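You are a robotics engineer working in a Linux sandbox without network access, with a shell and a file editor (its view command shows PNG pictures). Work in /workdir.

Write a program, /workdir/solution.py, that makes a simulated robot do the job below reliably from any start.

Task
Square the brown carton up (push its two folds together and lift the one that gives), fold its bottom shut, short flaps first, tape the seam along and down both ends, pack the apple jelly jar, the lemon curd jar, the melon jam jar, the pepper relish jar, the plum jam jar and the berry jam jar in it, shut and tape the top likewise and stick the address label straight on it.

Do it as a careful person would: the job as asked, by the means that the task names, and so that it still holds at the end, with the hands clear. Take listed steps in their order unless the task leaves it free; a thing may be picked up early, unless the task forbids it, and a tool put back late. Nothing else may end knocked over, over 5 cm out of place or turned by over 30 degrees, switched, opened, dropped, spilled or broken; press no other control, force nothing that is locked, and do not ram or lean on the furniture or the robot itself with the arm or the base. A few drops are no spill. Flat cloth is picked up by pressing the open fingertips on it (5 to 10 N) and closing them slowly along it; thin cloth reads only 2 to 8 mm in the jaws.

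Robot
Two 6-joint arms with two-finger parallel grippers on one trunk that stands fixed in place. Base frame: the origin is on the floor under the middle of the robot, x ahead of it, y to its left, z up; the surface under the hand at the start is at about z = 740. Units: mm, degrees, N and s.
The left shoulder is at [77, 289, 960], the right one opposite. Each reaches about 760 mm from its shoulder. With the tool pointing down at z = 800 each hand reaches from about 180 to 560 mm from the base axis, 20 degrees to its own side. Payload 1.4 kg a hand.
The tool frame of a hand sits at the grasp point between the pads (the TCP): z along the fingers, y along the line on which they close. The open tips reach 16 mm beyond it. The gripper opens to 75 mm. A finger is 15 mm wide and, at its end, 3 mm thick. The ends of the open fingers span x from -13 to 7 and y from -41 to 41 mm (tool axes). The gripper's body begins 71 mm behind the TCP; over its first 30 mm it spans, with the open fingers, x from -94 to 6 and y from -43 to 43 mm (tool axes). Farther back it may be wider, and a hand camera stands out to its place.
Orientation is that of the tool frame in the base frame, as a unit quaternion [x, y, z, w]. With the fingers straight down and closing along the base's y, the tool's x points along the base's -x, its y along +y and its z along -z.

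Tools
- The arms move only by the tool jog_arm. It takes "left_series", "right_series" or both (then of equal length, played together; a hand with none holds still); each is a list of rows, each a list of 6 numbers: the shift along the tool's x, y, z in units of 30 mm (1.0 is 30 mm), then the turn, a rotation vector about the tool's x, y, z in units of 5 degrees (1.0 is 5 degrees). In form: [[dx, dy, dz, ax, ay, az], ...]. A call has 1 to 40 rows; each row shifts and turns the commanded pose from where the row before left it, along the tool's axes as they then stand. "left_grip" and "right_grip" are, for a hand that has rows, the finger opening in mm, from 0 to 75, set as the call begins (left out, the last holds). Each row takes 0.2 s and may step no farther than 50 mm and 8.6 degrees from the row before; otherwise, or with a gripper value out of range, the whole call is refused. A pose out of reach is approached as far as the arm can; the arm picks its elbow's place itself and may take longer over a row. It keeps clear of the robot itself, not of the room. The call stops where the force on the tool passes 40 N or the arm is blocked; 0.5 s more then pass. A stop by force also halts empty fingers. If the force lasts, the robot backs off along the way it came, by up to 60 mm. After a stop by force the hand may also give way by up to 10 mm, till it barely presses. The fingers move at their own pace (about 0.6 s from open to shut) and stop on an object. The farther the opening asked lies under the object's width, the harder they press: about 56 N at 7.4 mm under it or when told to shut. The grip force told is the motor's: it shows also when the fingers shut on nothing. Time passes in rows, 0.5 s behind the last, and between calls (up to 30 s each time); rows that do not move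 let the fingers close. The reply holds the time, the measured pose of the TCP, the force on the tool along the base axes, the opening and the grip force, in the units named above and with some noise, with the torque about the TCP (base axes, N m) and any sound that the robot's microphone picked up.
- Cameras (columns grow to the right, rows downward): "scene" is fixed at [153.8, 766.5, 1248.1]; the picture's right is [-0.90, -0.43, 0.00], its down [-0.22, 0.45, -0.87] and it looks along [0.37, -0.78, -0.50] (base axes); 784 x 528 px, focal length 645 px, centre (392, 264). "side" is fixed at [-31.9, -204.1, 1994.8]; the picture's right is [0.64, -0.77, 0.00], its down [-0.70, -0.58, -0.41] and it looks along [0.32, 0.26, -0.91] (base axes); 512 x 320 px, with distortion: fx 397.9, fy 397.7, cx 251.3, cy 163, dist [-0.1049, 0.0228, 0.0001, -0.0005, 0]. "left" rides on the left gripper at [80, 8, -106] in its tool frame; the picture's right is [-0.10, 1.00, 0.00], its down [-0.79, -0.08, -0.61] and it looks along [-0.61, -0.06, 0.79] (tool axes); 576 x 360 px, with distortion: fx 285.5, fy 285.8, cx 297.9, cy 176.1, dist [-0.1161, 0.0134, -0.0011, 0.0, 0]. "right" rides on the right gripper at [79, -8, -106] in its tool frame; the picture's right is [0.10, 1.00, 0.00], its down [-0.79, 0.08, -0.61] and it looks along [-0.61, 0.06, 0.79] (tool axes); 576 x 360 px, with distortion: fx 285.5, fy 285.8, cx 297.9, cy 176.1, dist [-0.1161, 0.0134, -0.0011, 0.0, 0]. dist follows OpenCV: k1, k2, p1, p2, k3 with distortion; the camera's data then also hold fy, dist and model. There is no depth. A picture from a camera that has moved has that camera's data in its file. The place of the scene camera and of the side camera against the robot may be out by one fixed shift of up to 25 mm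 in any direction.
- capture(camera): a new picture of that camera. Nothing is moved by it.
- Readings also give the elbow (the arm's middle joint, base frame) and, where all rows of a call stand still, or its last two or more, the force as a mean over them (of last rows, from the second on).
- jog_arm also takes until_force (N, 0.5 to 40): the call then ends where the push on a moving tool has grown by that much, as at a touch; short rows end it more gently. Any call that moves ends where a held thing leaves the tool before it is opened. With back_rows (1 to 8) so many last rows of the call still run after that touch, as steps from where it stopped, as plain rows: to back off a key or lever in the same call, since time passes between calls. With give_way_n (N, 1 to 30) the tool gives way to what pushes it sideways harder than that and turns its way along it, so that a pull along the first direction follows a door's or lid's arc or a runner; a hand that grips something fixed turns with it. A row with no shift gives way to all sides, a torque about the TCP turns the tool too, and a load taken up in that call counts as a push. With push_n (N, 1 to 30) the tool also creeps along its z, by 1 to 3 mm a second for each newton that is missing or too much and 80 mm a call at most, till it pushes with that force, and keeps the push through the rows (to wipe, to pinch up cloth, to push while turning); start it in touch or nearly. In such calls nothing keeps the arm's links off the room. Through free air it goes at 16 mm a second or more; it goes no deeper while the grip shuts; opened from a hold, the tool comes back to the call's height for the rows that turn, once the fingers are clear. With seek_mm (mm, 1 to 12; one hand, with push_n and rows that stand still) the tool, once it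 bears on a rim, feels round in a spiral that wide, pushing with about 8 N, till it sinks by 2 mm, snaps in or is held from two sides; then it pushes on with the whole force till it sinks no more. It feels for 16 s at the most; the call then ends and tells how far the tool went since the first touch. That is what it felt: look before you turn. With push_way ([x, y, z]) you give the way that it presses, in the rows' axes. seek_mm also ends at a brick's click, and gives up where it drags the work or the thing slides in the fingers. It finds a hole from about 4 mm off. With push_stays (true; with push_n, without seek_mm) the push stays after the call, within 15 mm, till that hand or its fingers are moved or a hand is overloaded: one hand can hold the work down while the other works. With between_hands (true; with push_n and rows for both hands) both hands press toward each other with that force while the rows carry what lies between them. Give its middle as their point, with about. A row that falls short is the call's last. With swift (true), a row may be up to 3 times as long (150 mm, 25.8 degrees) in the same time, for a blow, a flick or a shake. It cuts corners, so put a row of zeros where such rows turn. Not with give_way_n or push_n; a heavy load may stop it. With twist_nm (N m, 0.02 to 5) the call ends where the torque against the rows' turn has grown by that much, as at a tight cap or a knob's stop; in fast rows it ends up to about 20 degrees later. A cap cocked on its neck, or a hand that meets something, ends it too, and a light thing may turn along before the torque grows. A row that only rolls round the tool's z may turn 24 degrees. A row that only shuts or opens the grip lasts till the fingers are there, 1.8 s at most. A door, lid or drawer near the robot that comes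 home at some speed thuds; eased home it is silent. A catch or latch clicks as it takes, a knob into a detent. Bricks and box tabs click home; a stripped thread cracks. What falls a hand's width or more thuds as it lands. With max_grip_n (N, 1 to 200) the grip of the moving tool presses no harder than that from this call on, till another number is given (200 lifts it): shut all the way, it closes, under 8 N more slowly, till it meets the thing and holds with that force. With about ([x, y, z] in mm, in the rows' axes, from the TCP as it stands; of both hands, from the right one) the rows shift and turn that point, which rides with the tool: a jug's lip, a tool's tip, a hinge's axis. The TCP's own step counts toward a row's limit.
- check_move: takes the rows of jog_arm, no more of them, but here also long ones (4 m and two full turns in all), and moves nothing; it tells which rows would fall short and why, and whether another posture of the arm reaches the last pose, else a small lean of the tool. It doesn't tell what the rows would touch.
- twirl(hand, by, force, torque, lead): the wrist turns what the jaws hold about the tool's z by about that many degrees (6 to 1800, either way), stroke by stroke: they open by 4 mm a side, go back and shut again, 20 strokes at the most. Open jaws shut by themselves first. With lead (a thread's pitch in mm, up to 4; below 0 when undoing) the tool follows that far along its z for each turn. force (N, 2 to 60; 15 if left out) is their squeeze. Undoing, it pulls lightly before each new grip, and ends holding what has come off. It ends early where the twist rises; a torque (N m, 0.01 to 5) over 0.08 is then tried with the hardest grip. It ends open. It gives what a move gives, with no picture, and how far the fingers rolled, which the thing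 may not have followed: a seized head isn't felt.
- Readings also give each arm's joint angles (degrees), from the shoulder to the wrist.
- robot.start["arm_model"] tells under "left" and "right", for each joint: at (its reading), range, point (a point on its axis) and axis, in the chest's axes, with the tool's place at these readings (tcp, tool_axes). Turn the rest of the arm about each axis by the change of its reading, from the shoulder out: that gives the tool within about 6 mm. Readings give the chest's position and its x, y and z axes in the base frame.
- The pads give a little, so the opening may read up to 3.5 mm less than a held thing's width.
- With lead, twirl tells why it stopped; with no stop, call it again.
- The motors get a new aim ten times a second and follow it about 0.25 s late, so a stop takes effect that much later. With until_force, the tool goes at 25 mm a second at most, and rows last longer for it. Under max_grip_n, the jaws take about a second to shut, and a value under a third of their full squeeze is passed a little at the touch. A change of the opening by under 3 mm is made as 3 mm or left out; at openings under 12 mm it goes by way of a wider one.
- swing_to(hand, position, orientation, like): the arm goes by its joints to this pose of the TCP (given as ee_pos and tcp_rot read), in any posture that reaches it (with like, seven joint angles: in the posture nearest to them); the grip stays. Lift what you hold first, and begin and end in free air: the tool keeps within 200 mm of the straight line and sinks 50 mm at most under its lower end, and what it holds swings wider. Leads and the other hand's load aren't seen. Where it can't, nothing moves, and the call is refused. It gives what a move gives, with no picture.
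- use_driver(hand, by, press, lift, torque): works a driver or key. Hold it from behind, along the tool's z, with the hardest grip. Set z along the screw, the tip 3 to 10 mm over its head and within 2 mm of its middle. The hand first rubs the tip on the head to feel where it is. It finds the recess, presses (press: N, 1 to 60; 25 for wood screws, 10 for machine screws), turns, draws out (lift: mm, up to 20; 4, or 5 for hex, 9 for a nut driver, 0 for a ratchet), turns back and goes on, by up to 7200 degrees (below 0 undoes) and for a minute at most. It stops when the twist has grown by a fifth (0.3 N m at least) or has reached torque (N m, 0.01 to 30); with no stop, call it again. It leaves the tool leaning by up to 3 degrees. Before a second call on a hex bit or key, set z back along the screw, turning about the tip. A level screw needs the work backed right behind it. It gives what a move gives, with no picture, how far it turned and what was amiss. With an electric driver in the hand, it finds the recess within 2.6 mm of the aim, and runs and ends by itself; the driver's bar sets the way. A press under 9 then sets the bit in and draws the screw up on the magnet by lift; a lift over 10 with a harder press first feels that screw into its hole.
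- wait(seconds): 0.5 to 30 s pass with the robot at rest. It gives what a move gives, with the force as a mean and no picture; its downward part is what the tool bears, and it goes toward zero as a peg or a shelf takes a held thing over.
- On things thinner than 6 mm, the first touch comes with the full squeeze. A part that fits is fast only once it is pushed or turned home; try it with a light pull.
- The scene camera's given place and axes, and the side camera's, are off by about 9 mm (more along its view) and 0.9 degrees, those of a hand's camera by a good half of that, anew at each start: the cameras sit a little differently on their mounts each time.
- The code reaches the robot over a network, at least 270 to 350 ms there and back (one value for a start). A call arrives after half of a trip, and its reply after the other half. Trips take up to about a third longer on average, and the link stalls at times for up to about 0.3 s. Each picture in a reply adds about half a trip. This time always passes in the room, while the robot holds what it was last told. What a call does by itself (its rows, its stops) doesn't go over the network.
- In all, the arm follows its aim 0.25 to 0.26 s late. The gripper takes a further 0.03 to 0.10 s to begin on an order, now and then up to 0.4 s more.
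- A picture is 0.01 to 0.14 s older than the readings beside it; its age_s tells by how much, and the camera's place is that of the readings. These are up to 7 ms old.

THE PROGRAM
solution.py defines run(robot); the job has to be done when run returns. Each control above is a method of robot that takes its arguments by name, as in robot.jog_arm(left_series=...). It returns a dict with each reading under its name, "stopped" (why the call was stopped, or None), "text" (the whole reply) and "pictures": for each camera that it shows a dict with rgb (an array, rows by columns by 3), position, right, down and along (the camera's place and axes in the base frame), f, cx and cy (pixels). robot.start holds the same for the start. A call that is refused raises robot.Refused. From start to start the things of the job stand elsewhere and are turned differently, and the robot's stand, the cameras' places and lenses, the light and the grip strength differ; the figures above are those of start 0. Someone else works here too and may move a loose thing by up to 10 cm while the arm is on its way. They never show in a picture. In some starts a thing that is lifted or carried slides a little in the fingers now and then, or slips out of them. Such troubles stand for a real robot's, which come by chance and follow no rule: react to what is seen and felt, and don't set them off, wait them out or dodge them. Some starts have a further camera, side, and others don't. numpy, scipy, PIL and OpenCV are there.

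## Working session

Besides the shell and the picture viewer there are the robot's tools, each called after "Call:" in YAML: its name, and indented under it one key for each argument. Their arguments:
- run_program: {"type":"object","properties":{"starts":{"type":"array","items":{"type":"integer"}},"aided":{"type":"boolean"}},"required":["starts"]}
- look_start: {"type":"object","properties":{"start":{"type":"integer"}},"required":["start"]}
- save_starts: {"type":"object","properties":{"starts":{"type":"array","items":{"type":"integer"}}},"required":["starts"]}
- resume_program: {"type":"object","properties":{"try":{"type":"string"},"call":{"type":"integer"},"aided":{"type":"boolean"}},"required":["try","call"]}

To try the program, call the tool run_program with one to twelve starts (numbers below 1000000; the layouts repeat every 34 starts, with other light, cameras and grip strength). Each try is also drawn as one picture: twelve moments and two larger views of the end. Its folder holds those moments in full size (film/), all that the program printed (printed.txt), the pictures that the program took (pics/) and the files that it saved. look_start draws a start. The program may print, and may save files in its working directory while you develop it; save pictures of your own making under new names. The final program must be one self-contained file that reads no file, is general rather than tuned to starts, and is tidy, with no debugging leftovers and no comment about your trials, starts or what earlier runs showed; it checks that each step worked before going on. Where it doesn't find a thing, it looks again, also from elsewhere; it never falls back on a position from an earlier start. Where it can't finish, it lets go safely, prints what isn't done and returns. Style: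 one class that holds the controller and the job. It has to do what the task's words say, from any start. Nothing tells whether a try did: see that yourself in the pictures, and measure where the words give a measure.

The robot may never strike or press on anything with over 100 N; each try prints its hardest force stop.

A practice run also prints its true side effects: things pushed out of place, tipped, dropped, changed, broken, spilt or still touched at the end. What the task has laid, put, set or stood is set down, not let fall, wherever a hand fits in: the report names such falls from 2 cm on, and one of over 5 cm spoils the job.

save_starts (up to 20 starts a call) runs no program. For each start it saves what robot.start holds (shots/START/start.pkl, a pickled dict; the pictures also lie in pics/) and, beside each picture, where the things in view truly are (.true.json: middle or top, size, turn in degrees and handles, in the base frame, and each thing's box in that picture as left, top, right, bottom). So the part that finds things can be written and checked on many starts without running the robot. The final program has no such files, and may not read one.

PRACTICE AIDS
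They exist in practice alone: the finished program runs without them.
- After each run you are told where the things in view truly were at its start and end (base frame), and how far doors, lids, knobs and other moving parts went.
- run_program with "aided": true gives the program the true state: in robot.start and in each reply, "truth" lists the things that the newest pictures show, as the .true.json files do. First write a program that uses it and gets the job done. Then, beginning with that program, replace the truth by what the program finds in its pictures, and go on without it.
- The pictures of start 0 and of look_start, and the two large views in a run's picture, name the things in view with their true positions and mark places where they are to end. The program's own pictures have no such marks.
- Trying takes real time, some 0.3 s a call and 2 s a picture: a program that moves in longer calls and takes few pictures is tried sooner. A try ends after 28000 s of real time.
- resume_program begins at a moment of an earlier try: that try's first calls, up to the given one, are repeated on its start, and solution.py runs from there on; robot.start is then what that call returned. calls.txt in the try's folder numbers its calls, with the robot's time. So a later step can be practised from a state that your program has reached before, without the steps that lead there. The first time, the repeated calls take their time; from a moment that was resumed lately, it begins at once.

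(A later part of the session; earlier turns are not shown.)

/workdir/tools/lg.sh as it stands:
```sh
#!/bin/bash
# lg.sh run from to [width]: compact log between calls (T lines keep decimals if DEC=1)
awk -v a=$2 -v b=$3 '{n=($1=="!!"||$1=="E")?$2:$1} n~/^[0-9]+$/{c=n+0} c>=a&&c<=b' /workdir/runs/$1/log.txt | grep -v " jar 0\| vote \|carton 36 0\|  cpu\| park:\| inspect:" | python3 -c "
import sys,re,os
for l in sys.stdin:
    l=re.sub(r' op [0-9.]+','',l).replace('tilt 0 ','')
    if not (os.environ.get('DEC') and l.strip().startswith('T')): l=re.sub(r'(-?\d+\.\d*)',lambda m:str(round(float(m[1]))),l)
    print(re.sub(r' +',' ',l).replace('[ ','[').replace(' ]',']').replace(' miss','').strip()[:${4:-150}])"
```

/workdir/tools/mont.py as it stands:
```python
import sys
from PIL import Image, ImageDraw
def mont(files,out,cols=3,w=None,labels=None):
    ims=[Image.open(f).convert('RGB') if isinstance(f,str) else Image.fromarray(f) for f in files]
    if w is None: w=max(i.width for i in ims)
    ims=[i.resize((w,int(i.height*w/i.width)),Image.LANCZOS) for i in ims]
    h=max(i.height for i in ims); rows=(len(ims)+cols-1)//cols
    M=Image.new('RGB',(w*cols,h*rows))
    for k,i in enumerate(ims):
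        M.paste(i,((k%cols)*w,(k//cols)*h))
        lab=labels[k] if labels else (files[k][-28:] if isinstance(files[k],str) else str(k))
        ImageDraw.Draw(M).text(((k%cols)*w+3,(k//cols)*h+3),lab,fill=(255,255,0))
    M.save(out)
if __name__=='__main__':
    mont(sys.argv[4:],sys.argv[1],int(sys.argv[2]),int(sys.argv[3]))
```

```bash
cd /workdir; cat src/36_vision.py src/38_kinds.py src/33_things.py
```

```text
# ---------------------------------------------------------------- pictures

# A picture freed of distortion, with its camera's pose, focal length and centre, the balls of the
# arms that may hide things in it, what the camera's pose is reckoned from, and its tones so far.
View = namedtuple("View", "camera rgb p R f centre arms state tones")


def white_balance(rgb):
    """Gains that make a picture's many greyish pixels grey."""
    colours = log_colours(rgb)[:, ::4, ::4].reshape(3, -1).T
    colours = colours[(colours.min(1) > 3.3) & (colours.max(1) < 5.4)]
    chroma, cast = colours - colours.mean(1, keepdims=True), np.zeros(3)
    for width in (0.15, 0.1, 0.08, 0.08):
        cast = np.average(chroma, axis=0, weights=np.exp(-((chroma - cast) ** 2).sum(1) / (2 * width ** 2)))
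    return np.exp(-cast * (1, 0.4, 1))


def rectified(picture, gains):
    f, centre = float(picture["f"]), vec(picture["cx"], picture["cy"])
    rgb = np.clip(picture["rgb"] * np.where(picture["rgb"] > 248, 1, gains), 0, 255).round().astype(np.uint8, order="C")
    if picture.get("dist") is not None:
        lens, plain = (vec([f, 0, centre[0]], [0, fy, centre[1]], [0, 0, 1]) for fy in (picture.get("fy", f), f))
        maps = cv2.initUndistortRectifyMap(lens, vec(*picture["dist"]), None, plain, rgb.shape[1::-1], cv2.CV_32FC1)
        rgb = cv2.remap(rgb, *maps, cv2.INTER_CUBIC, borderMode=cv2.BORDER_REPLICATE)
    return rgb, f, centre


def camera_pose(picture):
    axes = np.column_stack([picture[name] for name in ("right", "down", "along")])
    return vec(*picture["position"]), Rotation.from_matrix(axes).as_matrix()


def project(view, points):
    local = ((points - view.p).reshape(-1, 3) @ view.R).reshape(np.shape(points))
    return local[..., :2] / np.maximum(local[..., 2:], 1.0) * view.f + view.centre


def sample(image, pixels):
    spots = np.clip(pixels, -9, 9999).reshape(-1, pixels.shape[-2], 2).astype(np.float32)
    values = cv2.remap(image, spots, None, cv2.INTER_LINEAR, borderMode=cv2.BORDER_REPLICATE)
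    return values.reshape(pixels.shape[:-1] + image.shape[2:])


def visible(view, points):
    """Which points lie in the picture and are not hidden by an arm."""
    pixels = project(view, points)
    inside = ((pixels > 4) & (pixels < np.array(view.rgb.shape[1::-1]) - 5)).all(1)
    rays, to = unit(points - view.p), view.arms[:, :3] - view.p
    depth = rays @ to.T
    hidden = ((to * to).sum(1) - depth ** 2 < view.arms[:, 3] ** 2) & (depth > 0)
    return inside & ~(hidden & (depth < np.linalg.norm(points - view.p, axis=1)[:, None])).any(1)


def ramp(value, low, high):
    return np.clip((value - low) / (high - low), 0, 1).astype(np.float32)


def log_colours(rgb):
    return np.moveaxis(np.log(cv2.GaussianBlur(rgb.astype(np.float32), (0, 0), 0.8) + 6), 2, 0)


# Tones tell for each pixel, from 0 to 1, how much it looks like the inside of an outline.

def card_tone(rgb, lit=False):
    r, g, b = log_colours(rgb)
    overexposed = ramp(r, 5.49, 5.54) * ramp(r - b, 0.03, 0.09)
    light = ramp(rgb[..., 0] - rgb[..., 2].astype(float), 20, 40) if lit else 1
    return np.maximum(ramp(r - g + (g - b) / 2, 0.12, 0.32) * light, overexposed)


def lit_card_tone(rgb):
    return card_tone(rgb, lit=True)


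def pale_tone(rgb):
    colours = log_colours(rgb) - vec(0.05, 0, -0.05)[:, None, None]
    return ramp(colours.max(0) - colours.min(0), 0.3, 0.1)


def white_tone(rgb):
    darkest = log_colours(rgb).min(0)
    return ramp(darkest - ndimage.maximum_filter(darkest, 31), -0.42, -0.22) * ramp(darkest, 4.2, 4.6)


def red_tone(rgb):
    r, g, b = log_colours(rgb)
    return ramp(r - g - np.maximum(g - b, 0), 0.08, 0.3)


def green_tone(rgb):
    r, g, b = log_colours(rgb)
    return ramp(g - (2 * r + b) / 3, 0.04, 0.1)


def tone_at(view, tone, pixels):
    if tone not in view.tones:
        view.tones[tone] = np.uint8(tone(view.rgb) * 255)
    return sample(view.tones[tone], pixels) / np.float32(255)


def outline(shape, view):
    """The points of a shape that make its outline in a view, and their outward directions."""
    if not shape.blocks:
        index, outward = np.arange(len(shape.points)), np.cross(shape.along, Z)
        return index, outward
    index = np.tile(np.arange(len(shape.points)), 2)
    outward = np.cross(shape.along, unit(shape.points - view.p))
    outward = np.vstack([outward, -outward]) / (np.linalg.norm(outward, axis=1)[index, None] + 1e-6)
    for by, wanted in ((0.4, False), (-2.5, True), (3, False), (7, False)):
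        keep = hits(view.p, shape.points[index] + by * outward, shape.blocks) == wanted
        index, outward = index[keep], outward[keep]
    return index, outward


def search(views, tone, shape, pivot, reach, step, turns=(0,)):
    """How well a shape's outline fits the pictures at each shift and turn about a pivot: the share
    of it that has the right tones on its two sides, and the x, y and turn for each of these."""
    xs, ys = (np.arange(-r, r + step / 2, step) for r in np.broadcast_to(reach, 2))
    shifts = np.stack(np.meshgrid(xs, ys, [0], indexing="ij"), -1).reshape(-1, 1, 3)
    score, count = np.zeros((2, len(turns), len(shifts)))
    for view in views:
        index, outward = outline(shape, view)
        thin = slice(None, None, 1 + len(index) // 60)
        points, outward = shape.points[index][thin], outward[thin]
        rows, columns = np.mgrid[:view.rgb.shape[0]:6, :view.rgb.shape[1]:6]
        rays = np.column_stack([np.column_stack([columns.ravel(), rows.ravel()]) - view.centre, np.full(rows.size, view.f)])
        clear = visible(view, view.p + unit(rays) @ view.R.T * np.linalg.norm(pivot - view.p))
        clear = np.pad(clear.reshape(rows.shape)[1:-1, 1:-1], 1).astype(np.float32)
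        for k, angle in enumerate(turns if len(points) else ()):
            inner, outer = (project(view, (points + outward * by - pivot) @ rz(angle).T + pivot + shifts)
                            for by in (-0.7 * step - 1, 0.7 * step + 1))
            seen = np.minimum(sample(clear, inner / 6), sample(clear, outer / 6))
            score[k] += (seen * tone_at(view, tone, inner) * (1 - tone_at(view, tone, outer))).mean(1)
            count[k] += seen.mean(1)
    places = np.stack(np.meshgrid(turns, xs, ys, indexing="ij"), -1)[..., [1, 2, 0]]
    return (score / (count + 0.15 * len(views) ** 0.5)).reshape(places.shape[:3]), places


def peaks(score, places, count):
    """The best places of a search that are not next to a better one, with their scores."""
    tops = (score == ndimage.maximum_filter(score, 5)) & (score > 0)
    order = np.argsort(-score[tops])[:count]
    return list(zip(places[tops][order], score[tops][order]))


def snap(view, tone, shape, reach):
    """Find the edges near a shape's outline: the points' numbers, the edge's pixel and normal for
    each of them, and how many points were looked for."""
    index, outward = outline(shape, view)
    keep = visible(view, shape.points[index])
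    index, outward = index[keep], outward[keep]
    if not len(index):
        return index, np.zeros((0, 2)), np.zeros((0, 2)), 0
    points = shape.points[index]
    pixels = project(view, points)
    normals = unit((project(view, points + shape.along[index]) - pixels)[:, ::-1] * (1, -1) + 1e-9)
    normals *= np.sign(((project(view, points + outward) - pixels) * normals).sum(1))[:, None]
    steps = np.arange(-reach - 4, reach + 4.1, 0.5)
    across = pixels[:, None] + steps[:, None] * normals[:, None]
    inside = ndimage.uniform_filter1d(tone_at(view, tone, across), 5, axis=1)
    colour = np.mean([sample(view.rgb, across + normals[:, None, ::-1] * (by, -by)) for by in (-1, 0, 1)], axis=0)
    colour = ndimage.gaussian_filter1d(np.sqrt(colour + 4), 1.2, axis=1)
    slope = np.linalg.norm(colour[:, 10:-6] - colour[:, 6:-10], axis=2)
    gate = np.maximum(inside[:, 3:-13] - inside[:, 13:-3], 0)
    crest = slope == ndimage.maximum_filter1d(slope, 3, axis=1)
    best = (crest * gate * np.sqrt(slope) * np.exp(-(steps[8:-8] / reach) ** 2 / 2))[:, 1:-1].argmax(1) + 1
    rows = np.arange(len(index))
    a, b, c = (slope[rows, best + k] for k in (-1, 0, 1))
    offset = steps[8:-8][best] + np.clip((a - c) / np.minimum(a - 2 * b + c, -1e-6), -1, 1) / 4
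    found = (gate[rows, best] > 0.3) & crest[rows, best]
    return index[found], (pixels + offset[:, None] * normals)[found], normals[found], len(index)


def misfit(view, points, edges):
    """By how many pixels the points of a shape miss the edges that were found for them."""
    index, pixels, normals, _ = edges
    return ((project(view, points[index]) - pixels) * normals).sum(1)


def finger_shift(views, edges):
    """How many pixels a finger lies from where its edges are expected in all pictures of its hand."""
    slopes = np.array([np.gradient(cv2.GaussianBlur(np.sqrt(view.rgb.astype(np.float32)), (0, 0), 0.8), axis=(1, 0))
                       for view in views])
    across = [np.tensordot(unit((b - a)[::-1] * (1, -1)), slopes, (0, 1)) for a, b in edges]
    strengths = [np.median(np.linalg.norm(slope, axis=-1), axis=0).astype(np.float32) for slope in across]
    best = np.zeros(2)
    for steps in (np.arange(-30, 31), np.arange(-1.5, 1.6, 0.125)):
        shifts = best + vec(*product(steps, steps))
        best = shifts[np.prod([sample(strength, np.linspace(a, b, 20) + shifts[:, None]).mean(1)
                               for strength, (a, b) in zip(strengths, edges)], axis=0).argmax()]
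    return best


def colours_at(views, points):
    return np.vstack([sample(view.rgb, project(view, points))[visible(view, points)] for view in views])


def hue_share(colours, own):
    """The share of colours that have a hue. Overexposure turns warm hues toward yellow."""
    hue, saturation, value = cv2.cvtColor(np.float32(colours[None] / 255), cv2.COLOR_RGB2HSV)[0].T
    fits = np.maximum(abs(wrap(hue - own)) < 8 + own / 15, 0.7 * ((value > 0.97) & (own < hue) & (hue < min(own + 32, 64))))
    return np.average(fits, weights=ramp(saturation, 0.08, 0.5) + 0.03)


def slits_to_the_left(views, flat):
    """The flat carton's place, or that turned by half, whichever has the dark slits where they belong."""
    def lightness(turned):
        slits = placed(FLAT_SLITS, *turned).points
        shades = [colours_at(views, slits + rz(turned[2]) @ Y * by) for by in range(-4, 5)]
        return min(shade.mean() for shade in shades) / max(shade.mean() for shade in shades) if all(map(len, shades)) else 0.85
    return min((flat, flat + (0, 0, 180)), key=lightness)


def adjust(misses, values, mean, spread, scale, rounds=2):
    """The values that make the misses small, with little heed to those far beyond scale, and
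    that keep within their spread of their mean."""
    free = np.flatnonzero(spread)
    values = np.array(values, float)
    for _ in range(rounds):
        now = misses(values)
        slopes = np.array([(misses(values + 0.01 * spread[k] * (np.arange(len(values)) == k)) - now) * 100
                           for k in free]).T
        away, step = (values - mean)[free] / spread[free], np.zeros(len(free))
        for tolerance in (3 * scale, 2 * scale, scale, scale, scale):
            weighted = slopes.T / (tolerance ** 2 + (now + slopes @ step) ** 2)
            step = -np.linalg.solve(weighted @ slopes + np.eye(len(free)), weighted @ now + away)
        values[free] += step * spread[free]
    return values


def fit(views, tone, model, values, spread, reaches=(10, 6, 4, 3), slack=1.0):
    """Fit a shape, made by model from values, to the edges in pictures, each of which may be
    `slack` pixels out. Gives the values and the share of the outline that was found."""
    count = len(values)
    mean = values = np.r_[values, np.zeros(2 * len(views))]
    spread = np.r_[spread, np.full(2 * len(views), slack)]
    shape_for = lru_cache(32)(lambda *v: model(vec(*v)))
    for reach in reaches:
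        shape, shifts = shape_for(*values[:count]), values[count:].reshape(-1, 2)
        edges = [snap(view._replace(centre=view.centre + shift), tone, shape, reach) for view, shift in zip(views, shifts)]

        def misses(values):
            points = shape_for(*values[:count]).points
            return np.concatenate([misfit(view._replace(centre=view.centre + shift), points, found) / 2
                                   for view, shift, found in zip(views, values[count:].reshape(-1, 2), edges)])
        values = adjust(misses, values, mean, spread, max(reach / 10, 0.4), rounds=1)
    return values[:count], (np.abs(misses(values)) < 0.9).sum() / (sum(e[3] for e in edges) + 5)


# A kind of thing at x = y = yaw = 0: what is looked for in pictures, the tone inside that, and the
# blocks that the arms keep clear of.
Kind = namedtuple("Kind", "shape tone solid")

JAR_HUES = {"apple jelly": 112, "lemon curd": 48, "melon jam": 21, "pepper relish": 1, "plum jam": 277, "berry jam": 225}
JAR = Kind(circle(Z * JAR_TOP, 16), pale_tone, drum(Z * (TABLE + JAR_TOP) / 2, 24.5, (JAR_TOP - TABLE) / 2))
GUN_MIDDLE = TABLE + 29
HANDLE = Block(vec(-92, -17, GUN_MIDDLE), np.eye(3), vec(59, 11, 20))
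HUB = vec(33, 8, TABLE + 54.5)
KINDS = {
    **dict.fromkeys(JAR_HUES, JAR),
    "flat": Kind(FLAT_OUTLINE, lit_card_tone, (standing((0, 0), 0, (253, 363, 13)),)),
    "gun": Kind(joined(block_shape([HANDLE], 10), circle(HUB, 36)._replace(blocks=drum(HUB, 36, 0.05, 12))), red_tone,
                (HANDLE, standing((33, 8), 0, (105, 105, 58)), standing((112, -28), -42, (100, 50, 58)))),
    "label": Kind(rectangle(Z * LABEL_HEIGHT, LABEL_SIZE), white_tone,
                  (standing((26, 0), 0, (120, 120, 75)), Block(Z * LABEL_HEIGHT, np.eye(3), vec(57, 38, 1)))),
    "stuck label": Kind(rectangle(Z * (TABLE + 2 * LONG_HINGE + CARD), LABEL_SIZE), white_tone, ()),
    "leaflet": Kind(line(vec(0, -210, TABLE), vec(0, 210, TABLE)), green_tone,
                    (Block(vec(68, 0, TABLE + 133), ry(27), vec(6, 220, 155)), standing((120, 0), 0, (200, 440, 30)))),
    "table edge": Kind(line(vec(0, 420, TABLE), vec(0, -180, TABLE)), green_tone, ()),
    "clutter": Kind(None, None, (standing((500, 100), 0, (660, 1200, 95)), standing((800, 100), 0, (320, 1200, 290)))),
}


# ---------------------------------------------------------------- the things

# A shape is a set of points on a thing's edges with the edges' directions. If it has blocks, what
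# counts of it in a picture is their silhouette; else it is a level outline that runs anticlockwise.
Shape = namedtuple("Shape", "points along blocks", defaults=((),))

LONG, SHORT, CARD, FLAP = 210.0, 150.0, 4.0, 75.0
LONG_HINGE, SHORT_HINGE = 51.5, 47.5  # from the middle of the walls, along the carton's axis
JAR_TOP, JAR_WEIGHT = TABLE + 43, 2.7
LABEL_SIZE, LABEL_HEIGHT = vec(114, 76), TABLE + 75

# The carton's axes run to the right along the front wall, across to the back wall, and along the
# walls' creases to the end that is worked on. `corner` is the angle between the front and the left
# wall; `upper` and `lower` tell how far the flaps of that end and of the other one are folded in.
Carton = namedtuple("Carton", "centre axes corner upper lower")
LEFT, RIGHT, FRONT, BACK = range(4)


def walls(carton):
    """For the left, right, front and back wall: its middle, its outward and its level direction."""
    e, n, _ = carton.axes.T
    side, out = e * cos(carton.corner) + n * sin(carton.corner), e * sin(carton.corner) - n * cos(carton.corner)
    return [(carton.centre + to + outward * CARD / 2, outward, level) for to, outward, level in
            ((-e * LONG / 2, -out, side), (e * LONG / 2, out, side), (-side * SHORT / 2, -n, e), (side * SHORT / 2, n, e))]


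def carton_blocks(carton):
    blocks, axis = [], carton.axes[:, 2]
    for k, (middle, out, level) in enumerate(walls(carton)):
        half, hinge = ((SHORT / 2, SHORT_HINGE), (LONG / 2, LONG_HINGE))[k // 2]
        blocks.append(Block(middle, np.column_stack([level, axis, out]), vec(half - 1, hinge, CARD / 2)))
        for end, fold in ((axis, carton.upper[k]), (-axis, carton.lower[k])):
            up, face = end * cos(fold) - out * sin(fold), out * cos(fold) + end * sin(fold)
            blocks.append(Block(middle + end * hinge + up * FLAP / 2, np.column_stack([level, up, face]),
                                vec(half - 3, FLAP / 2, CARD / 2)))
    return blocks


def resting(carton):
    """The carton raised or lowered till it rests on the table."""
    lowest = min(b.centre[2] - np.abs(b.axes[2]) @ b.half for b in carton_blocks(carton))
    return carton._replace(centre=carton.centre + Z * (TABLE - lowest))


def flat_carton(x, y, yaw):
    """The flat carton; at yaw 0 its bottom flaps point to the robot."""
    return resting(Carton(vec(x, y, 0), rz(yaw) @ np.column_stack([-Y, Z, -X]), 2.0, np.zeros(4), np.zeros(4)))


def upright(x, y, yaw=0, upper=0, lower=0):
    """The squared carton with an end up; at yaw 0 its front wall faces the robot."""
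    axes = rz(yaw) @ np.column_stack([-Y, X, Z])
    return resting(Carton(vec(x, y, 0), axes, 90.0, np.zeros(4) + upper, np.zeros(4) + lower))


def changed(carton, change):
    """The carton shifted in x and y, turned, sheared, and with its upper flaps folded further."""
    return resting(Carton(carton.centre + vec(*change[:2], 0), rz(change[2]) @ carton.axes,
                          carton.corner + change[3], carton.upper + change[4:8], carton.lower))


@lru_cache(maxsize=None)
def box_edges(half, spacing):
    """Points along the edges of a box about the origin, but for the short ones."""
    return joined(*(line(*(half * np.roll((end, u, v), k) for end in (-1, 1)), spacing)
                    for k in range(3) if half[k] > 5 for u in (-1, 1) for v in (-1, 1)))


def block_shape(blocks, spacing=18):
    return joined(*(posed(box_edges(tuple(b.half), spacing), b.centre, b.axes) for b in blocks))._replace(blocks=tuple(blocks))


def drum(centre, radius, half_height, count=3):
    """Blocks that make up an upright cylinder."""
    half = vec(radius, radius * np.tan(np.pi / 2 / count), half_height)
    return tuple(Block(centre, rz(k * 180 / count), half) for k in range(count))


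def circle(centre, radius, count=24):
    angles = np.arange(count) * 360 / count
    out = np.column_stack([cos(angles), sin(angles), 0 * angles])
    return Shape(centre + radius * out, np.cross(Z, out))


def rectangle(centre, size, spacing=10):
    corners = vec([1, 1, 0], [-1, 1, 0], [-1, -1, 0], [1, -1, 0], [1, 1, 0]) * (*size, 0) / 2 + centre
    return joined(*(line(a, b, spacing) for a, b in zip(corners, corners[1:])))


def line(a, b, spacing=10):
    points = np.linspace(a, b, 3 + int(np.linalg.norm(b - a) / spacing + 0.01))[1:-1]
    return Shape(points, np.tile(unit(b - a), (len(points), 1)))


def joined(*shapes):
    points, along, blocks = zip(*shapes)
    return Shape(np.vstack(points), np.vstack(along), sum(blocks, ()))


def placed_blocks(blocks, p, R):
    return tuple(Block(p + R @ b.centre, R @ b.axes, b.half) for b in blocks)


def posed(shape, p, R):
    return Shape(p + shape.points @ R.T, shape.along @ R.T, placed_blocks(shape.blocks, p, R))


def placed(shape, x, y, yaw=0):
    return posed(shape, vec(x, y, 0), rz(yaw))


def mirrored(shape):
    """A level outline together with its mirror image in the plane x = 0."""
    return joined(shape, Shape(shape.points * (-1, 1, 1), shape.along * (1, -1, -1)))


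# The lit upper face of the flat carton at yaw 0, and the slits between the flaps of its upper layer.
FLAT_OUTLINE = mirrored(joined(*(line(vec(*a), vec(*b), 8) for a, b in (
    ((0, -181.2, 752), (50, -181.2, 752)), ((56, -177.3, 753), (124, -177.3, 753)),
    ((126.6, -174, 753), (126.6, 24, 753)), ((126.2, 36, 745), (126.2, 174, 745)),
    ((120, 177.3, 747.7), (56, 177.3, 747.7)), ((50, 181.2, 746.5), (0, 181.2, 746.5))))))
FLAT_SLITS = mirrored(line(vec(58, 30, 752), vec(118, 30, 752), 5))
```

```bash
cd /workdir; cat src/39_poses.py; cat dev.py; cat tools/go.sh build.sh
```

```text
# ---------------------------------------------------------------- how the hands meet the things

PAD = vec(-3, 0, 0)
NIP = vec(-3, 0, 8)
KNUCKLE = vec(-3, 0, 13)
ROLLER = vec(141.5, -50.5, GUN_MIDDLE)
ON_TOP, ON_END = LONG_HINGE + 13.5, LONG / 2 + 16  # the roller's axis on the shut carton, from the carton's middle
ROLLS = (46, 54, 62)  # how far the hands may be rolled as they clasp the carton to tip it
ASIDE = -410.0  # jars wait to the right of this y
CARRY_HEIGHT = TABLE + 35  # where a jar is held to be moved on the table
# The folds give only when pushed at the level of their creases. With the outer finger on the table,
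# the inner one is at that height above it when the hand has that tilt and opening.
AT_FOLD = {"left": (4.0, 24, 4.0), "right": (8.7, 20, 19.4)}
# The hand on the gun's handle, in the gun's axes: as it may be taken to be moved, and as it is used.
GUN_CARRIES = [Way(vec(-68, -17, GUN_MIDDLE - 4), R) for R in (lean(0, 24), lean(0, 5), lean(180, 5), lean(180, 24))]
GUN_USE = Way(vec(-65, -17, GUN_MIDDLE - 8), ry(-15) @ DOWN @ rz(180))
GUN_BALLS = vec([-135, -17, 0, 22], [-45, -17, 0, 22], [105, -25, 0, 28], [141, -50, -14, 15], [141, -50, 14, 15],
                *[(33 + 30 * cos(a), 8 + 30 * sin(a), 0, 29) for a in range(0, 360, 60)]) + (0, 0, GUN_MIDDLE, 0)
# Where the jars go: along the carton, the TCP's place across it, the hand's tilt along and across it,
# and the height at which the jar is held.
Slot = namedtuple("Slot", "along across tilt side hold")
SLOTS = [Slot(along, across, tilt, side, hold) for along, tilt, hold in ((-73, 40, 772), (68, 2, 784), (-5, 0, 778))
         for across, side in ((-23, -13), (28, 18))]


def stretch(spot):
    """How far a spot on the table is from the right arm's foot."""
    return np.linalg.norm((spot - shoulder("right"))[:2])


def raised(way, by):
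    return way._replace(p=way.p + Z * by, force=NONE)


def backed(way, by):
    return way._replace(p=way.p - way.R[:, 2] * by, force=NONE)


def over(way, share=1.0):
    """Above and behind a way point, where the hand's camera sees what the hand is going for."""
    return raised(backed(way, 40 * share), 40 * share)


def stepped(places):
    """A path through places (x, y, yaw) in short steps."""
    return np.vstack([places[0], *(np.linspace(a, b, 2 + int(np.linalg.norm((b - a) * (1, 1, 3)) / 15))[1:]
                                   for a, b in zip(places, places[1:]))])


def heading(carton):
    """The azimuth of the direction across the carton's length."""
    return atan(carton.axes[0, 0], -carton.axes[1, 0])


def within(carton, along, across, up):
    return carton.centre + carton.axes @ vec(along, across, up)


def aimed(azimuth, tilt, x):
    """The axes of a tool that is tilted toward an azimuth, with its x as near as may be to a direction."""
    z = lean(azimuth, tilt)[:, 2]
    return frame(z, cross(z, x))


def sheared(carton, corner):
    """The carton with another corner angle and its front wall where it was."""
    shift = vec(cos(corner) - cos(carton.corner), sin(corner) - sin(carton.corner), 0) * SHORT / 2
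    return carton._replace(centre=within(carton, *shift), corner=corner)


def tipped(carton, tilt, point, spot, share):
    """The carton tipped away from the robot about its length. One of its points has gone a share
    of the way to a spot, and that share of its heading is gone."""
    axes = rz(heading(carton) * (1 - share)) @ ry(tilt) @ rz(-heading(carton)) @ carton.axes
    pivot = within(carton, *point) * (1 - share) + vec(*spot[:2], 0) * share
    return resting(carton._replace(centre=pivot - axes @ point, axes=axes))


def lifted(carton, by):
    return carton._replace(centre=carton.centre + Z * by)


def folded(carton, flap, fold):
    return carton._replace(upper=np.where(np.arange(4) == flap, fold, carton.upper))


def at_fold(hand, flat, inward, up, lean_more=0, squeeze=0, press=0):
    """A fingertip at a crease of the flat carton, or some way inward of it and above it."""
    (height, tilt, opening), side = AT_FOLD[hand], SIDE[hand]
    R = rz(flat[2]) @ rx(-side * (tilt + lean_more)) @ ry(-np.interp(flat[0], (400, 520), (14, 25))) @ DOWN
    outward = rz(flat[2]) @ Y * side
    point = vec(*flat[:2], TABLE + height + up) + rz(flat[2]) @ X * -15 + outward * ((LONG + SHORT) / 2 - inward)
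    return place(point, R, -outward * squeeze - Z * press, (4, -side * (opening / 2 + 3), 16))


def opening_shift(flat):
    """How far the carton slides to the right as it opens, to stay within the right hand's reach."""
    return np.clip(flat[1] - 70, 0, 150)


def opening_ways(flat, corner, squeeze=0, felt=None):
    """Both hands at the folds of the carton opened that far; felt tells where they met the folds."""
    (left, left_up), (right, right_up) = ((felt or {}).get(hand, (0, 0)) for hand in HANDS)
    shift, climb = np.interp(corner, (55, 90), (0, opening_shift(flat))), np.interp(corner, (45, 58), (0, 12))
    rise, hard = SHORT * sin(corner) - np.interp(corner, (50, 90), (0, 12)), max(squeeze - 12, 0)
    return {"left": at_fold("left", flat, left + shift + climb * cos(corner) / max(sin(corner), 0.5), left_up + climb,
                            np.interp(corner, (60, 90), (0, 10)), squeeze - hard / 2, 0.7 * hard),
            "right": at_fold("right", flat, right - shift + SHORT * (1 - cos(corner)) * (1 - min(hard, 3) / 5), right_up + rise,
                             np.interp(corner, (10, 23, 50, 90), (0, 22, 22, 10)), squeeze, hard / 5)}


def opened(flat):
    """The lying carton as it springs back after the opening."""
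    return resting(sheared(flat_carton(*(flat - rz(flat[2]) @ Y * opening_shift(flat))), 44))


def on_flap(carton, flap, fold, tilt, up=62, along=0, off=0, push=0, extra=NONE, slant=0):
    """Fingertips on an upper flap, side by side along its crease."""
    (middle, out, level), a = walls(carton)[flap], carton.axes[:, 2]
    rising, inward = a * cos(fold) - out * sin(fold), -out * cos(fold) - a * sin(fold)
    hinge = middle + a * (SHORT_HINGE, LONG_HINGE)[flap // 2] + level * along
    R = aimed(atan(-out[1], -out[0]) + slant, tilt, out)
    return place(hinge + rising * up - inward * (9 + off), R, inward * push + extra, KNUCKLE)


def nip_front(hand, carton):
    """The fingers about the top of the front flap, on the hand's own side."""
    (middle, _, e), (_, n, a) = walls(carton)[FRONT], carton.axes.T
    side = SIDE[hand]
    R = turn(-side * 33 * n) @ frame(-a, side * n)
    aside = np.interp(90 + side * (carton.corner - 90), (42, 80), (46, 70))
    return place(middle - e * side * aside + a * (LONG_HINGE + FLAP - 19), R, at=NIP)


def nip_bend(carton):
    """How steeply the hand has to come at a flap of the lying carton, to keep the wrist off the trunk."""
    return np.interp(carton.centre[0], (380, 410, 480), (42, 35, 15))


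def nip_upper(carton, bend=0):
    """The right hand's fingers about the flap of the wall that is uppermost in the lying carton."""
    (middle, _, e), (_, n, a) = walls(carton)[BACK], carton.axes.T
    R = turn(-bend * e) @ turn(30 * n) @ frame(-a, -n)
    return place(middle - e * 30 + a * (LONG_HINGE + FLAP - 22), R, at=NIP)


def nip_back(carton, fold, press=0):
    """The left hand's fingers about the left end of the back flap, with their flat sides toward the seam."""
    e, n, a = carton.axes.T
    rising = a * cos(fold) - n * sin(fold)
    z = e * cos(28) - rising * sin(28)
    return place(within(carton, -90, (SHORT + CARD) / 2, LONG_HINGE) + rising * 53, frame(z, cross(z, rising)), -a * press, NIP)


def on_short_flaps(carton, height, along=0, push=0):
    """The right hand's open fingers, one on each short flap."""
    e, _, a = carton.axes.T
    return place(within(carton, along, -25, SHORT_HINGE + 2 + height), turn(20 * e) @ frame(-a, -e), -a * push)


def on_long_flaps(carton, fold, push=0):
    """The right hand's half open fingers across the seam, one of them going with the front flap."""
    _, n, a = carton.axes.T
    point = within(carton, 85, 54 * (sin(fold) - 1) - 2 * cos(fold), LONG_HINGE + 2 + 54 * cos(fold))
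    return place(point, lean(heading(carton) + 90, 45), push * (n * np.interp(fold, (48, 74, 82), (0.33, 0.14, -0.08)) - a))


def on_front_edge(carton, height, force=NONE):
    """The right hand's shut fingers on the shut carton, laid low to leave the seam free."""
    return place(within(carton, 38, -57, LONG_HINGE + 2.5 + height), lean(heading(carton) + 15, 68, -78), force)


def on_gun(gun, grasp):
    return Way(vec(*gun[:2], 0) + rz(gun[2]) @ grasp.p, rz(gun[2]) @ grasp.R)


def rolling(carton, along, up, slope, force=NONE, across=0):
    """The left hand with the gun's roller at a place of the carton and its nose sloping to the right."""
    e, _, a = carton.axes.T
    nose, keel = e * sin(slope) - a * cos(slope), e * cos(slope) + a * sin(slope)
    R = np.column_stack([nose, keel, cross(nose, keel)]) @ GUN_USE.R
    return place(within(carton, along, across, up), R, carton.axes @ force, GUN_USE.R.T @ (ROLLER - GUN_USE.p))


def clasp(hand, pivot, azimuth, roll, off=0, push=0):
    """Open fingertips against the end wall on the hand's side, rolled about the carton's length."""
    inward, under = rz(azimuth) @ -Y * SIDE[hand], rz(azimuth) @ ry(-roll) @ -Z
    z, x = inward * cos(16) + under * sin(16), under * cos(16) - inward * sin(16)
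    return place(pivot - inward * (LONG / 2 + CARD + off), frame(z, cross(z, x)), inward * push, (-8, 0, 16))


def on_jar(spot, azimuth, tilt, height):
    """The fingers about a jar; a hand that lies low takes it nearer to its tips."""
    return place(vec(*spot[:2], height), lean(azimuth, tilt), at=PAD + Z * np.interp(tilt, (45, 63, 65), (0, 11, 20)))


def in_carton(carton, along, across, height, tilt, side=0):
    """The right hand with a jar in the open carton."""
    R = turn(side * carton.axes[:, 0]) @ lean(heading(carton) + 90, tilt)
    return place(vec(*within(carton, along, across, 0)[:2], height), R, at=PAD)


def into_slot(carton, slot):
    """The way down to a jar's slot, with the wrist and the camera clear of the flaps."""
    entry, tilt = min(slot.along, 30) + 15 * (slot.along < -30), max(slot.tilt, 15)
    return [in_carton(carton, entry, 0, 975, tilt), in_carton(carton, entry, 0, 935, tilt),
            in_carton(carton, slot.along, 0, 850, slot.tilt),
            *(in_carton(carton, slot.along, slot.across, slot.hold + up, slot.tilt, slot.side) for up in (38, 12))]


def level_hand(point, azimuth, tilt=57):
    """The right hand nearly level, with its fingers one above the other."""
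    return place(point, lean(azimuth, tilt, 90))


def laying(carton, along, up):
    """The right hand with the label over the back flap."""
    return level_hand(within(carton, along, 26, LONG_HINGE + 2 + up), heading(carton) + 89)


def on_label(carton, along, up, push=0):
    """The left hand's shut fingers on the label."""
    return place(within(carton, along, 28, LONG_HINGE + 2 + up), aimed(heading(carton) - 70, 20, Y), -Z * push)


def shutting_needs(carton):
    """The hands' way points that are hardest to reach in shutting and taping a carton."""
    return [("left", backed(nip_back(carton, 75), 45)), ("left", nip_back(carton, 40)), ("left", on_flap(carton, LEFT, 0, 45, off=30)),
            ("left", rolling(carton, -ON_END, -5, 50)), ("left", rolling(carton, 140, 84, 20)),
            ("right", on_short_flaps(carton, 105, 15)), ("right", on_flap(carton, RIGHT, 124, 24))]


def packing_needs(carton):
    return [("right", way) for slot in SLOTS[::2] for way in into_slot(carton, slot)[::2]]


def label_needs(carton):
    return [("right", laying(carton, 20, 100)), ("right", laying(carton, 130, 40)), ("left", on_label(carton, 38, 25))]
"""Development harness: logs, compares with the truth (aided runs), saves states and views."""
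import os; os.environ.setdefault("OMP_NUM_THREADS","1"); os.environ.setdefault("OPENBLAS_NUM_THREADS","1")
import sys,glob,pickle,os,time,traceback; sys.path.insert(0,'/workdir')
from packer import *
import packer; cv2.setNumThreads(1)
np.set_printoptions(precision=1,suppress=True,linewidth=220)
LOG=None; T0=time.time()
def log(*a):
    global LOG
    if LOG is None: LOG=open('log.txt','w')
    print(*[round(float(x),2) if isinstance(x,(float,np.floating)) else x for x in a],file=LOG,flush=True)
def parts(th,fl):
    e,n,a=np.eye(3); s=cos(th)*e+sin(th)*n; si=sin(th)*e-cos(th)*n
    W={'front':(105*e,n,89,51.5),'back':(105*e+150*s,-n,89,51.5),'left':(75*s,si,85,47.5),'right':(210*e+75*s,-si,85,47.5)}
    o={}
    for k,(c,inn,far,h) in W.items():
        o['brown carton'+('' if k=='front' else f' {k} wall')]=c
        for end,sg in(('bottom',1),('top',-1)):
            nm=f'brown carton {k} {end} flap'; f=fl.get(nm,0); o[nm]=c+sg*a*(h+(far-h)*cos(f))+inn*(far-h)*sin(f)
    return o
def tube(F):
    """centre, frame (e,n,a), corner from fresh truth"""
    th=[t['now'] if 'back' not in k else 180-t['now'] for k,t in F.items() if k.endswith(' wall')]
    if not th: return None
    th=np.mean(th); P=parts(th,{k:t['now'] for k,t in F.items() if 'flap' in k}); ks=[k for k in P if k in F]
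    if len(ks)<3: return None
    A=np.array([P[k] for k in ks]); B=np.array([F[k]['centre'] for k in ks],float)
    R=Rotation.align_vectors(B-B.mean(0),A-A.mean(0))[0].as_matrix(); o=B.mean(0)-R@A.mean(0)
    return o+R@vec(105+75*cos(th),75*sin(th),0),R,th
def true_places(T):
    P={k:vec(*T[k+' jar']['centre'][:2],0) for k in JAR_HUES if k+' jar' in T}
    if 'red tape gun' in T: P['gun']=vec(*T['red tape gun']['centre'][:2],T['red tape gun']['yaw'])
    if 'address label' in T: P['label']=vec(*T['address label']['centre'][:2],wrap(T['address label']['yaw']+90))
    if 'brown carton' in T:
        c=T['brown carton']; P['flat']=np.r_[np.array(c['centre'][:2])+rz(c['yaw'])[:2,0]*75,wrap(c['yaw']+90)]
    return P
class Counter:
    def __init__(s,robot): s.r=robot; s.n=0; s.T={}; s.F={}; s.moved=True; s.clock=0
    def __getattr__(s,k):
        f=getattr(s.r,k)
        if k in('start','Refused'): return f
        def g(*a,**kw):
            s.n+=1; r=f(*a,**kw); s.clock=r.get('clock',s.clock)
            if k!='capture': s.moved=True
            else:
                if s.moved: s.F={}
                s.moved=False
                for t in r.get('truth') or []: s.T[t['name']]=s.F[t['name']]=t
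            ex=[l for l in r['text'].split('\n') if l and not l.startswith(('clock','left_','right_','chest','left joints','right joints','stops so far','stopped in'))] if k!='capture' else []
            if ex or r.get('stopped'): log('   !!',s.n,(r.get('stopped') or '')[:120],ex)
            return r
        return g
class Stop(Exception): pass
class Dev(Packer):
    sounds=[]; verbose=False; upto=None; strict=False; gauge=NONE; index=0
    def __init__(s,robot,state=None,**options):
        robot=Counter(robot)
        if robot.start['clock']>5:
            def off(f):
                d=pickle.load(open(f,'rb')); r=d['reading']
                return abs(d.get('clock',r['clock'])-robot.start['clock'])+sum(np.abs(np.subtract(r[h+'_ee_pos'],robot.start[h+'_ee_pos'])).sum() for h in HANDS)
            n=os.getcwd().split('_start')[1]
            f=min([f for f in glob.glob(f'/workdir/runs/*_start{n}/*.state') if int(f.split('/')[3][:3])>82],key=off); log('resumed',f,off(f)); state=f[14:-6]
        if state:
            s.__dict__.update(pickle.load(open('/workdir/runs/'+state+'.state','rb'))); robot.n=s.calls; robot.T=s.T; s.robot=robot
        else: super().__init__(robot)
        s.options=options; s.seen=[]
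    def note(s,*w):
        log('  ',s.robot.n,*w)
        if w[0]=='TROUBLE':
            log('     at',[f'{f.name}:{f.lineno}' for f in traceback.extract_tb(w[2].__traceback__) if f.filename.endswith('packer.py')][1:])
            s.tell('trouble')
            if s.options.get('strict'): raise Stop()
    def ours(s,p):
        "a true place in the program's frame"
        return rz(s.gauge[2])@(vec(*p[:2],0)-(450,0,0))+(450+s.gauge[0],s.gauge[1],0)+Z*p[2]
    def true_carton(s):
        t=tube(s.robot.F)
        if not t: return None
        c,R,th=t; return s.ours(c),rz(s.gauge[2])@R,th,{''.join(w[0] for w in k[13:].split())[:2]:round(t['now'],1) for k,t in sorted(s.robot.F.items()) if 'flap' in k}
    def tell(s,tag,capture=True):
        if capture: s.robot.capture(camera='scene')
        t=s.true_carton()
        if t:
            c,R,th,fl=t; tilt=np.degrees(np.arccos(min(1,np.abs(R[2]).max())))
            log('   T',tag,c,f'yaw {atan(R[0,0],-R[1,0]):.1f} tilt {tilt:.0f} corner {th:.1f}',*[f'{k}={v}' for k,v in fl.items()])
        if s.packed and t:
            J={k[:3]:R.T@(s.ours(vec(*s.robot.F[k+' jar']['centre']))-c) for k in s.packed if k+' jar' in s.robot.F}
            if J: log('   J',*[f'{k}{np.round(v*(1,-1,-1) if R[2,2]<0 else v)}' for k,v in J.items()])
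    def survey(s):
        super().survey(); P=true_places(s.robot.T); ks=[k for k in P if k in s.places]
        def res(g): s.gauge=g; return np.concatenate([(s.ours(P[k])-s.places[k])[:2] for k in ks])
        if ks:
            s.gauge=least_squares(res,NONE,loss='soft_l1').x
            log('gauge',s.gauge,*[f'{k[:3]}{s.off(k,P[k])}' for k in ks])
        log({k:v for k,v in s.places.items() if k not in JAR_HUES})
    def off(s,k,p):
        d=s.places[k]-s.ours(p); return np.r_[d[:2],0 if k in JAR_HUES else wrap(d[2]-s.gauge[2])]
    def look(s,*c):
        v=super().look(*c); s.seen=(s.seen+v)[-6:]; return v
    def locate(s,name,views,reach):
        before=s.places[name]; ok=super().locate(name,views,reach); P=true_places(s.robot.F)
        log('  ',s.robot.n,'locate',name,reach,ok,s.places[name],'moved',s.places[name]-before,'err',s.off(name,P[name]) if name in P else None)
        return ok
    def find(s,name,views,*a,**k):
        ok=super().find(name,views,*a,**k); return ok
    def track(s,hand,*others):
        s.seen=[]; guess=(s.carton,*others)
        try: super().track(hand,*others)
        finally:
            c=s.carton; log('   E',s.robot.n,'track',c.centre,f'yaw {heading(c):.1f} corner {c.corner:.0f}',c.upper); s.tell('track',False)
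            pickle.dump(dict(views=[v._replace(tones={}) for v in s.seen],guess=guess,result=c,truth=s.true_carton()),open(f'track{s.robot.n:03d}.pkl','wb'))
        s.save(f'{s.index}_{s.robot.n}')
    def feel(s,ways,tries=2):
        d=super().feel(ways,tries); log('  ',s.robot.n,'feel',{h:round(float(x),1) for h,x in d.items()}); return d
    def take(s,hand,name,*a,**k):
        try: super().take(hand,name,*a,**k)
        finally: log('  ',s.robot.n,'take',hand,name,s.opening(hand),'miss',s.miss(hand))
    def play(s,aims,*a,**k):
        if time.time()-T0>s.options.get('limit',4500): log('TIME LIMIT'); raise Stop()
        super().play(aims,*a,**k)
        if s.options.get('verbose') and s.robot.n>=s.options.get('since',0):
            where=[f'{f.name}:{f.lineno}' for f in traceback.extract_stack()[::-1] if f.filename.endswith('packer.py') and f.name not in('move','go','play','feel','settle','travel','rest','grip')][:1]
            log('      ',s.robot.n,*where,*[f'{h[0]} {s.point(h,s.way[h].at)} miss {s.miss(h)} op {s.opening(h)}' for h in aims])
            if (s.options['verbose']>1 or s.index in s.options.get('watch',())) and any(s.way[h].force.any() or s.holding for h in aims): s.tell('')
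    def go(s,hand,*ways,**k):
        if s.options.get('split') and len(ways)>1 and (s.holding or any(w.force.any() for w in ways)):
            for w in ways[:-1]: super().go(hand,w,**{**k,'exact':False})
            ways=ways[-1:]
        super().go(hand,*ways,**k)
    def move(s,paths,**k):
        n=max(map(len,paths.values()))
        if s.options.get('split')==2 and len(paths)>1 and n>1 and any(w.force.any() for p in paths.values() for w in p):
            for i in range(n):
                super().move({h:[p[min(i,len(p)-1)]] for h,p in paths.items()},**k)
                if s.options.get('hands'): [s.robot.capture(camera=h) for h in HANDS]
        else: super().move(paths,**k)
    def mark(s,name):
        s.reading=s.robot.wait(seconds=0.5); s.save(name); log('MARK',name,'call',s.calls,'t',s.reading['clock'])
    def save(s,name):
        s.calls=s.robot.n; s.T=s.robot.T; s.reading={k:v for k,v in s.reading.items() if k not in('pictures','truth')}; s.clock=s.robot.clock
        pickle.dump({k:v for k,v in s.__dict__.items() if k not in('robot','seen','options')},open(name+'.state','wb'))
    def seek(s,*a):
        super().seek(*a); s.save(f'{s.index}_{s.robot.n}')
    def steps(s):
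        def wrapped(k,text,step):
            def f():
                if k>=s.options.get('upto',99): raise Stop()
                log('==',k,text); t=time.process_time(); step(); s.tell('end'); s.index=k+1; log('   cpu',time.process_time()-t,'wall',round(time.time()-T0)); s.mark(str(k+1))
            return text,f
        return [wrapped(k,*st) for k,st in enumerate(super().steps())][s.index:]
def runner(state=None,cls=None,**options):
    def run(robot):
        try: (cls or Dev)(robot,state,**options).work()
        except Stop: pass
        except Exception: log(traceback.format_exc()); print('CRASH')
    return run
#!/bin/bash
# go.sh 'runner arguments'
cd /workdir; ./build.sh; python -c "import packer" || exit 1
printf "import sys; sys.path.insert(0,'/workdir')\nfrom dev import runner\nrun=runner($1)\n" > solution.py
#!/bin/bash
cd /workdir; cat src/*.py > packer.py
```

```bash
cd /workdir; tools/lg.sh 127_start53 530 560 200 | head -70; grep -h "locate" runs/127_start*/log.txt | grep -v gun | grep -v label | awk '{print}' | wc -l; cat tools/pic.py; cat tmp/ld.py; ls runs/127_start53 | head -80
```

```text
534 carton 120 0
E 538 track [390 -21 794] yaw -1 corner 91 [0 2 2 2]
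T track [390 -18 793] yaw -2 tilt 1 corner 87 bb=90 bt=1 ft=-1 lt=0 rt=0
540 approach:1487 r [430 -569 845] [0 -6 2]
541 approach:1487 r [430 -562 842] [0 0 -1]
542 locate pepper relish 24 True [406 -594 0] moved [-11 -10 0] err [-4 -14 0]
543 approach:1487 r [382 -598 839] [0 0 -4]
544 approach:1487 r [379 -597 839] [-2 1 -4]
545 approach:1487 r [381 -600 840] [0 -2 -2]
546 locate pepper relish 24 True [428 -585 0] moved [21 9 0] err [17 -4 0]
547 approach:1487 r [439 -558 846] [3 2 3]
548 approach:1487 r [440 -560 843] [3 0 0]
549 approach:1487 r [436 -559 843] [-1 1 0]
550 locate pepper relish 24 True [405 -595 0] moved [-23 -10 0] err [-6 -15 0]
551 approach:1487 r [378 -599 841] [-2 0 -2]
552 approach:1487 r [378 -600 841] [-2 0 -2]
553 locate pepper relish 24 True [428 -585 0] moved [23 10 0] err [17 -4 0]
554 approach:1487 r [437 -560 845] [1 0 2]
555 approach:1487 r [438 -562 844] [2 -2 1]
556 approach:1487 r [432 -559 839] [-5 1 -4]
557 locate pepper relish 24 True [409 -599 0] moved [-18 -14 0] err [-2 -18 0]
557 TROUBLE pack the jars the pepper relish does not stay in its place
at ['pack:1678', 'pick_jar:1613', 'approach:1494']
T trouble [390 -17 793] yaw -2 tilt 1 corner 87 bt=1 ft=-1 lb=90 lt=0
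319
"""pic.py width cols run_start:call[,call] ... -> tmp/m.png (the capture at or just before these calls)"""
import sys,glob,os; sys.path.insert(0,'/workdir/tools')
from mont import mont
def pics(run):
    calls=[int(l.split()[0].rstrip(':.')) for l in open(f'/workdir/runs/{run}/calls.txt') if 'capture' in l]
    files=sorted((f for f in glob.glob(f'/workdir/runs/{run}/pics/*.png') if not os.path.basename(f).startswith('000_')),key=lambda f:int(os.path.basename(f).split('_')[0]))
    return dict(zip(calls[len(calls)-len(files):],files))
if __name__=='__main__':
    F=[];L=[]
    for a in sys.argv[3:]:
        run,cs=a.split(':'); P=pics(run)
        for c in map(int,cs.split(',')):
            k=max(k for k in P if k<=c); F.append(P[k]); L.append(f'{run} {k}')
    mont(F,'/workdir/tmp/m.png',int(sys.argv[2]),int(sys.argv[1]),L)
import sys,pickle,glob; sys.path.insert(0,'/workdir')
from packer import *
np.set_printoptions(precision=0,suppress=True,linewidth=200)
def load(f):
    d=Packer.__new__(Packer); d.__dict__.update(pickle.load(open(f if f.startswith('runs') else f'runs/{f}.state','rb'))); return d
1.state
10.state
10_486.state
10_500.state
11.state
11_517.state
12.state
12_538.state
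12_570.state
12_602.state
12_632.state
12_659.state
12_688.state
12_718.state
12_746.state
1_172.state
2.state
2_196.state
2_208.state
2_222.state
2_236.state
3.state
3_257.state
3_271.state
4.state
4_276.state
5.state
5_306.state
6.state
6_328.state
6_363.state
7.state
7_384.state
7_408.state
8.state
9.state
9_447.state
calls.txt
film
film.png
log.txt
pics
printed.txt
solution.py
track257.pkl
track271.pkl
track306.pkl
track328.pkl
track363.pkl
track384.pkl
track408.pkl
track447.pkl
track486.pkl
track500.pkl
track517.pkl
track538.pkl
track570.pkl
track602.pkl
track632.pkl
track659.pkl
track688.pkl
track718.pkl
track746.pkl
```

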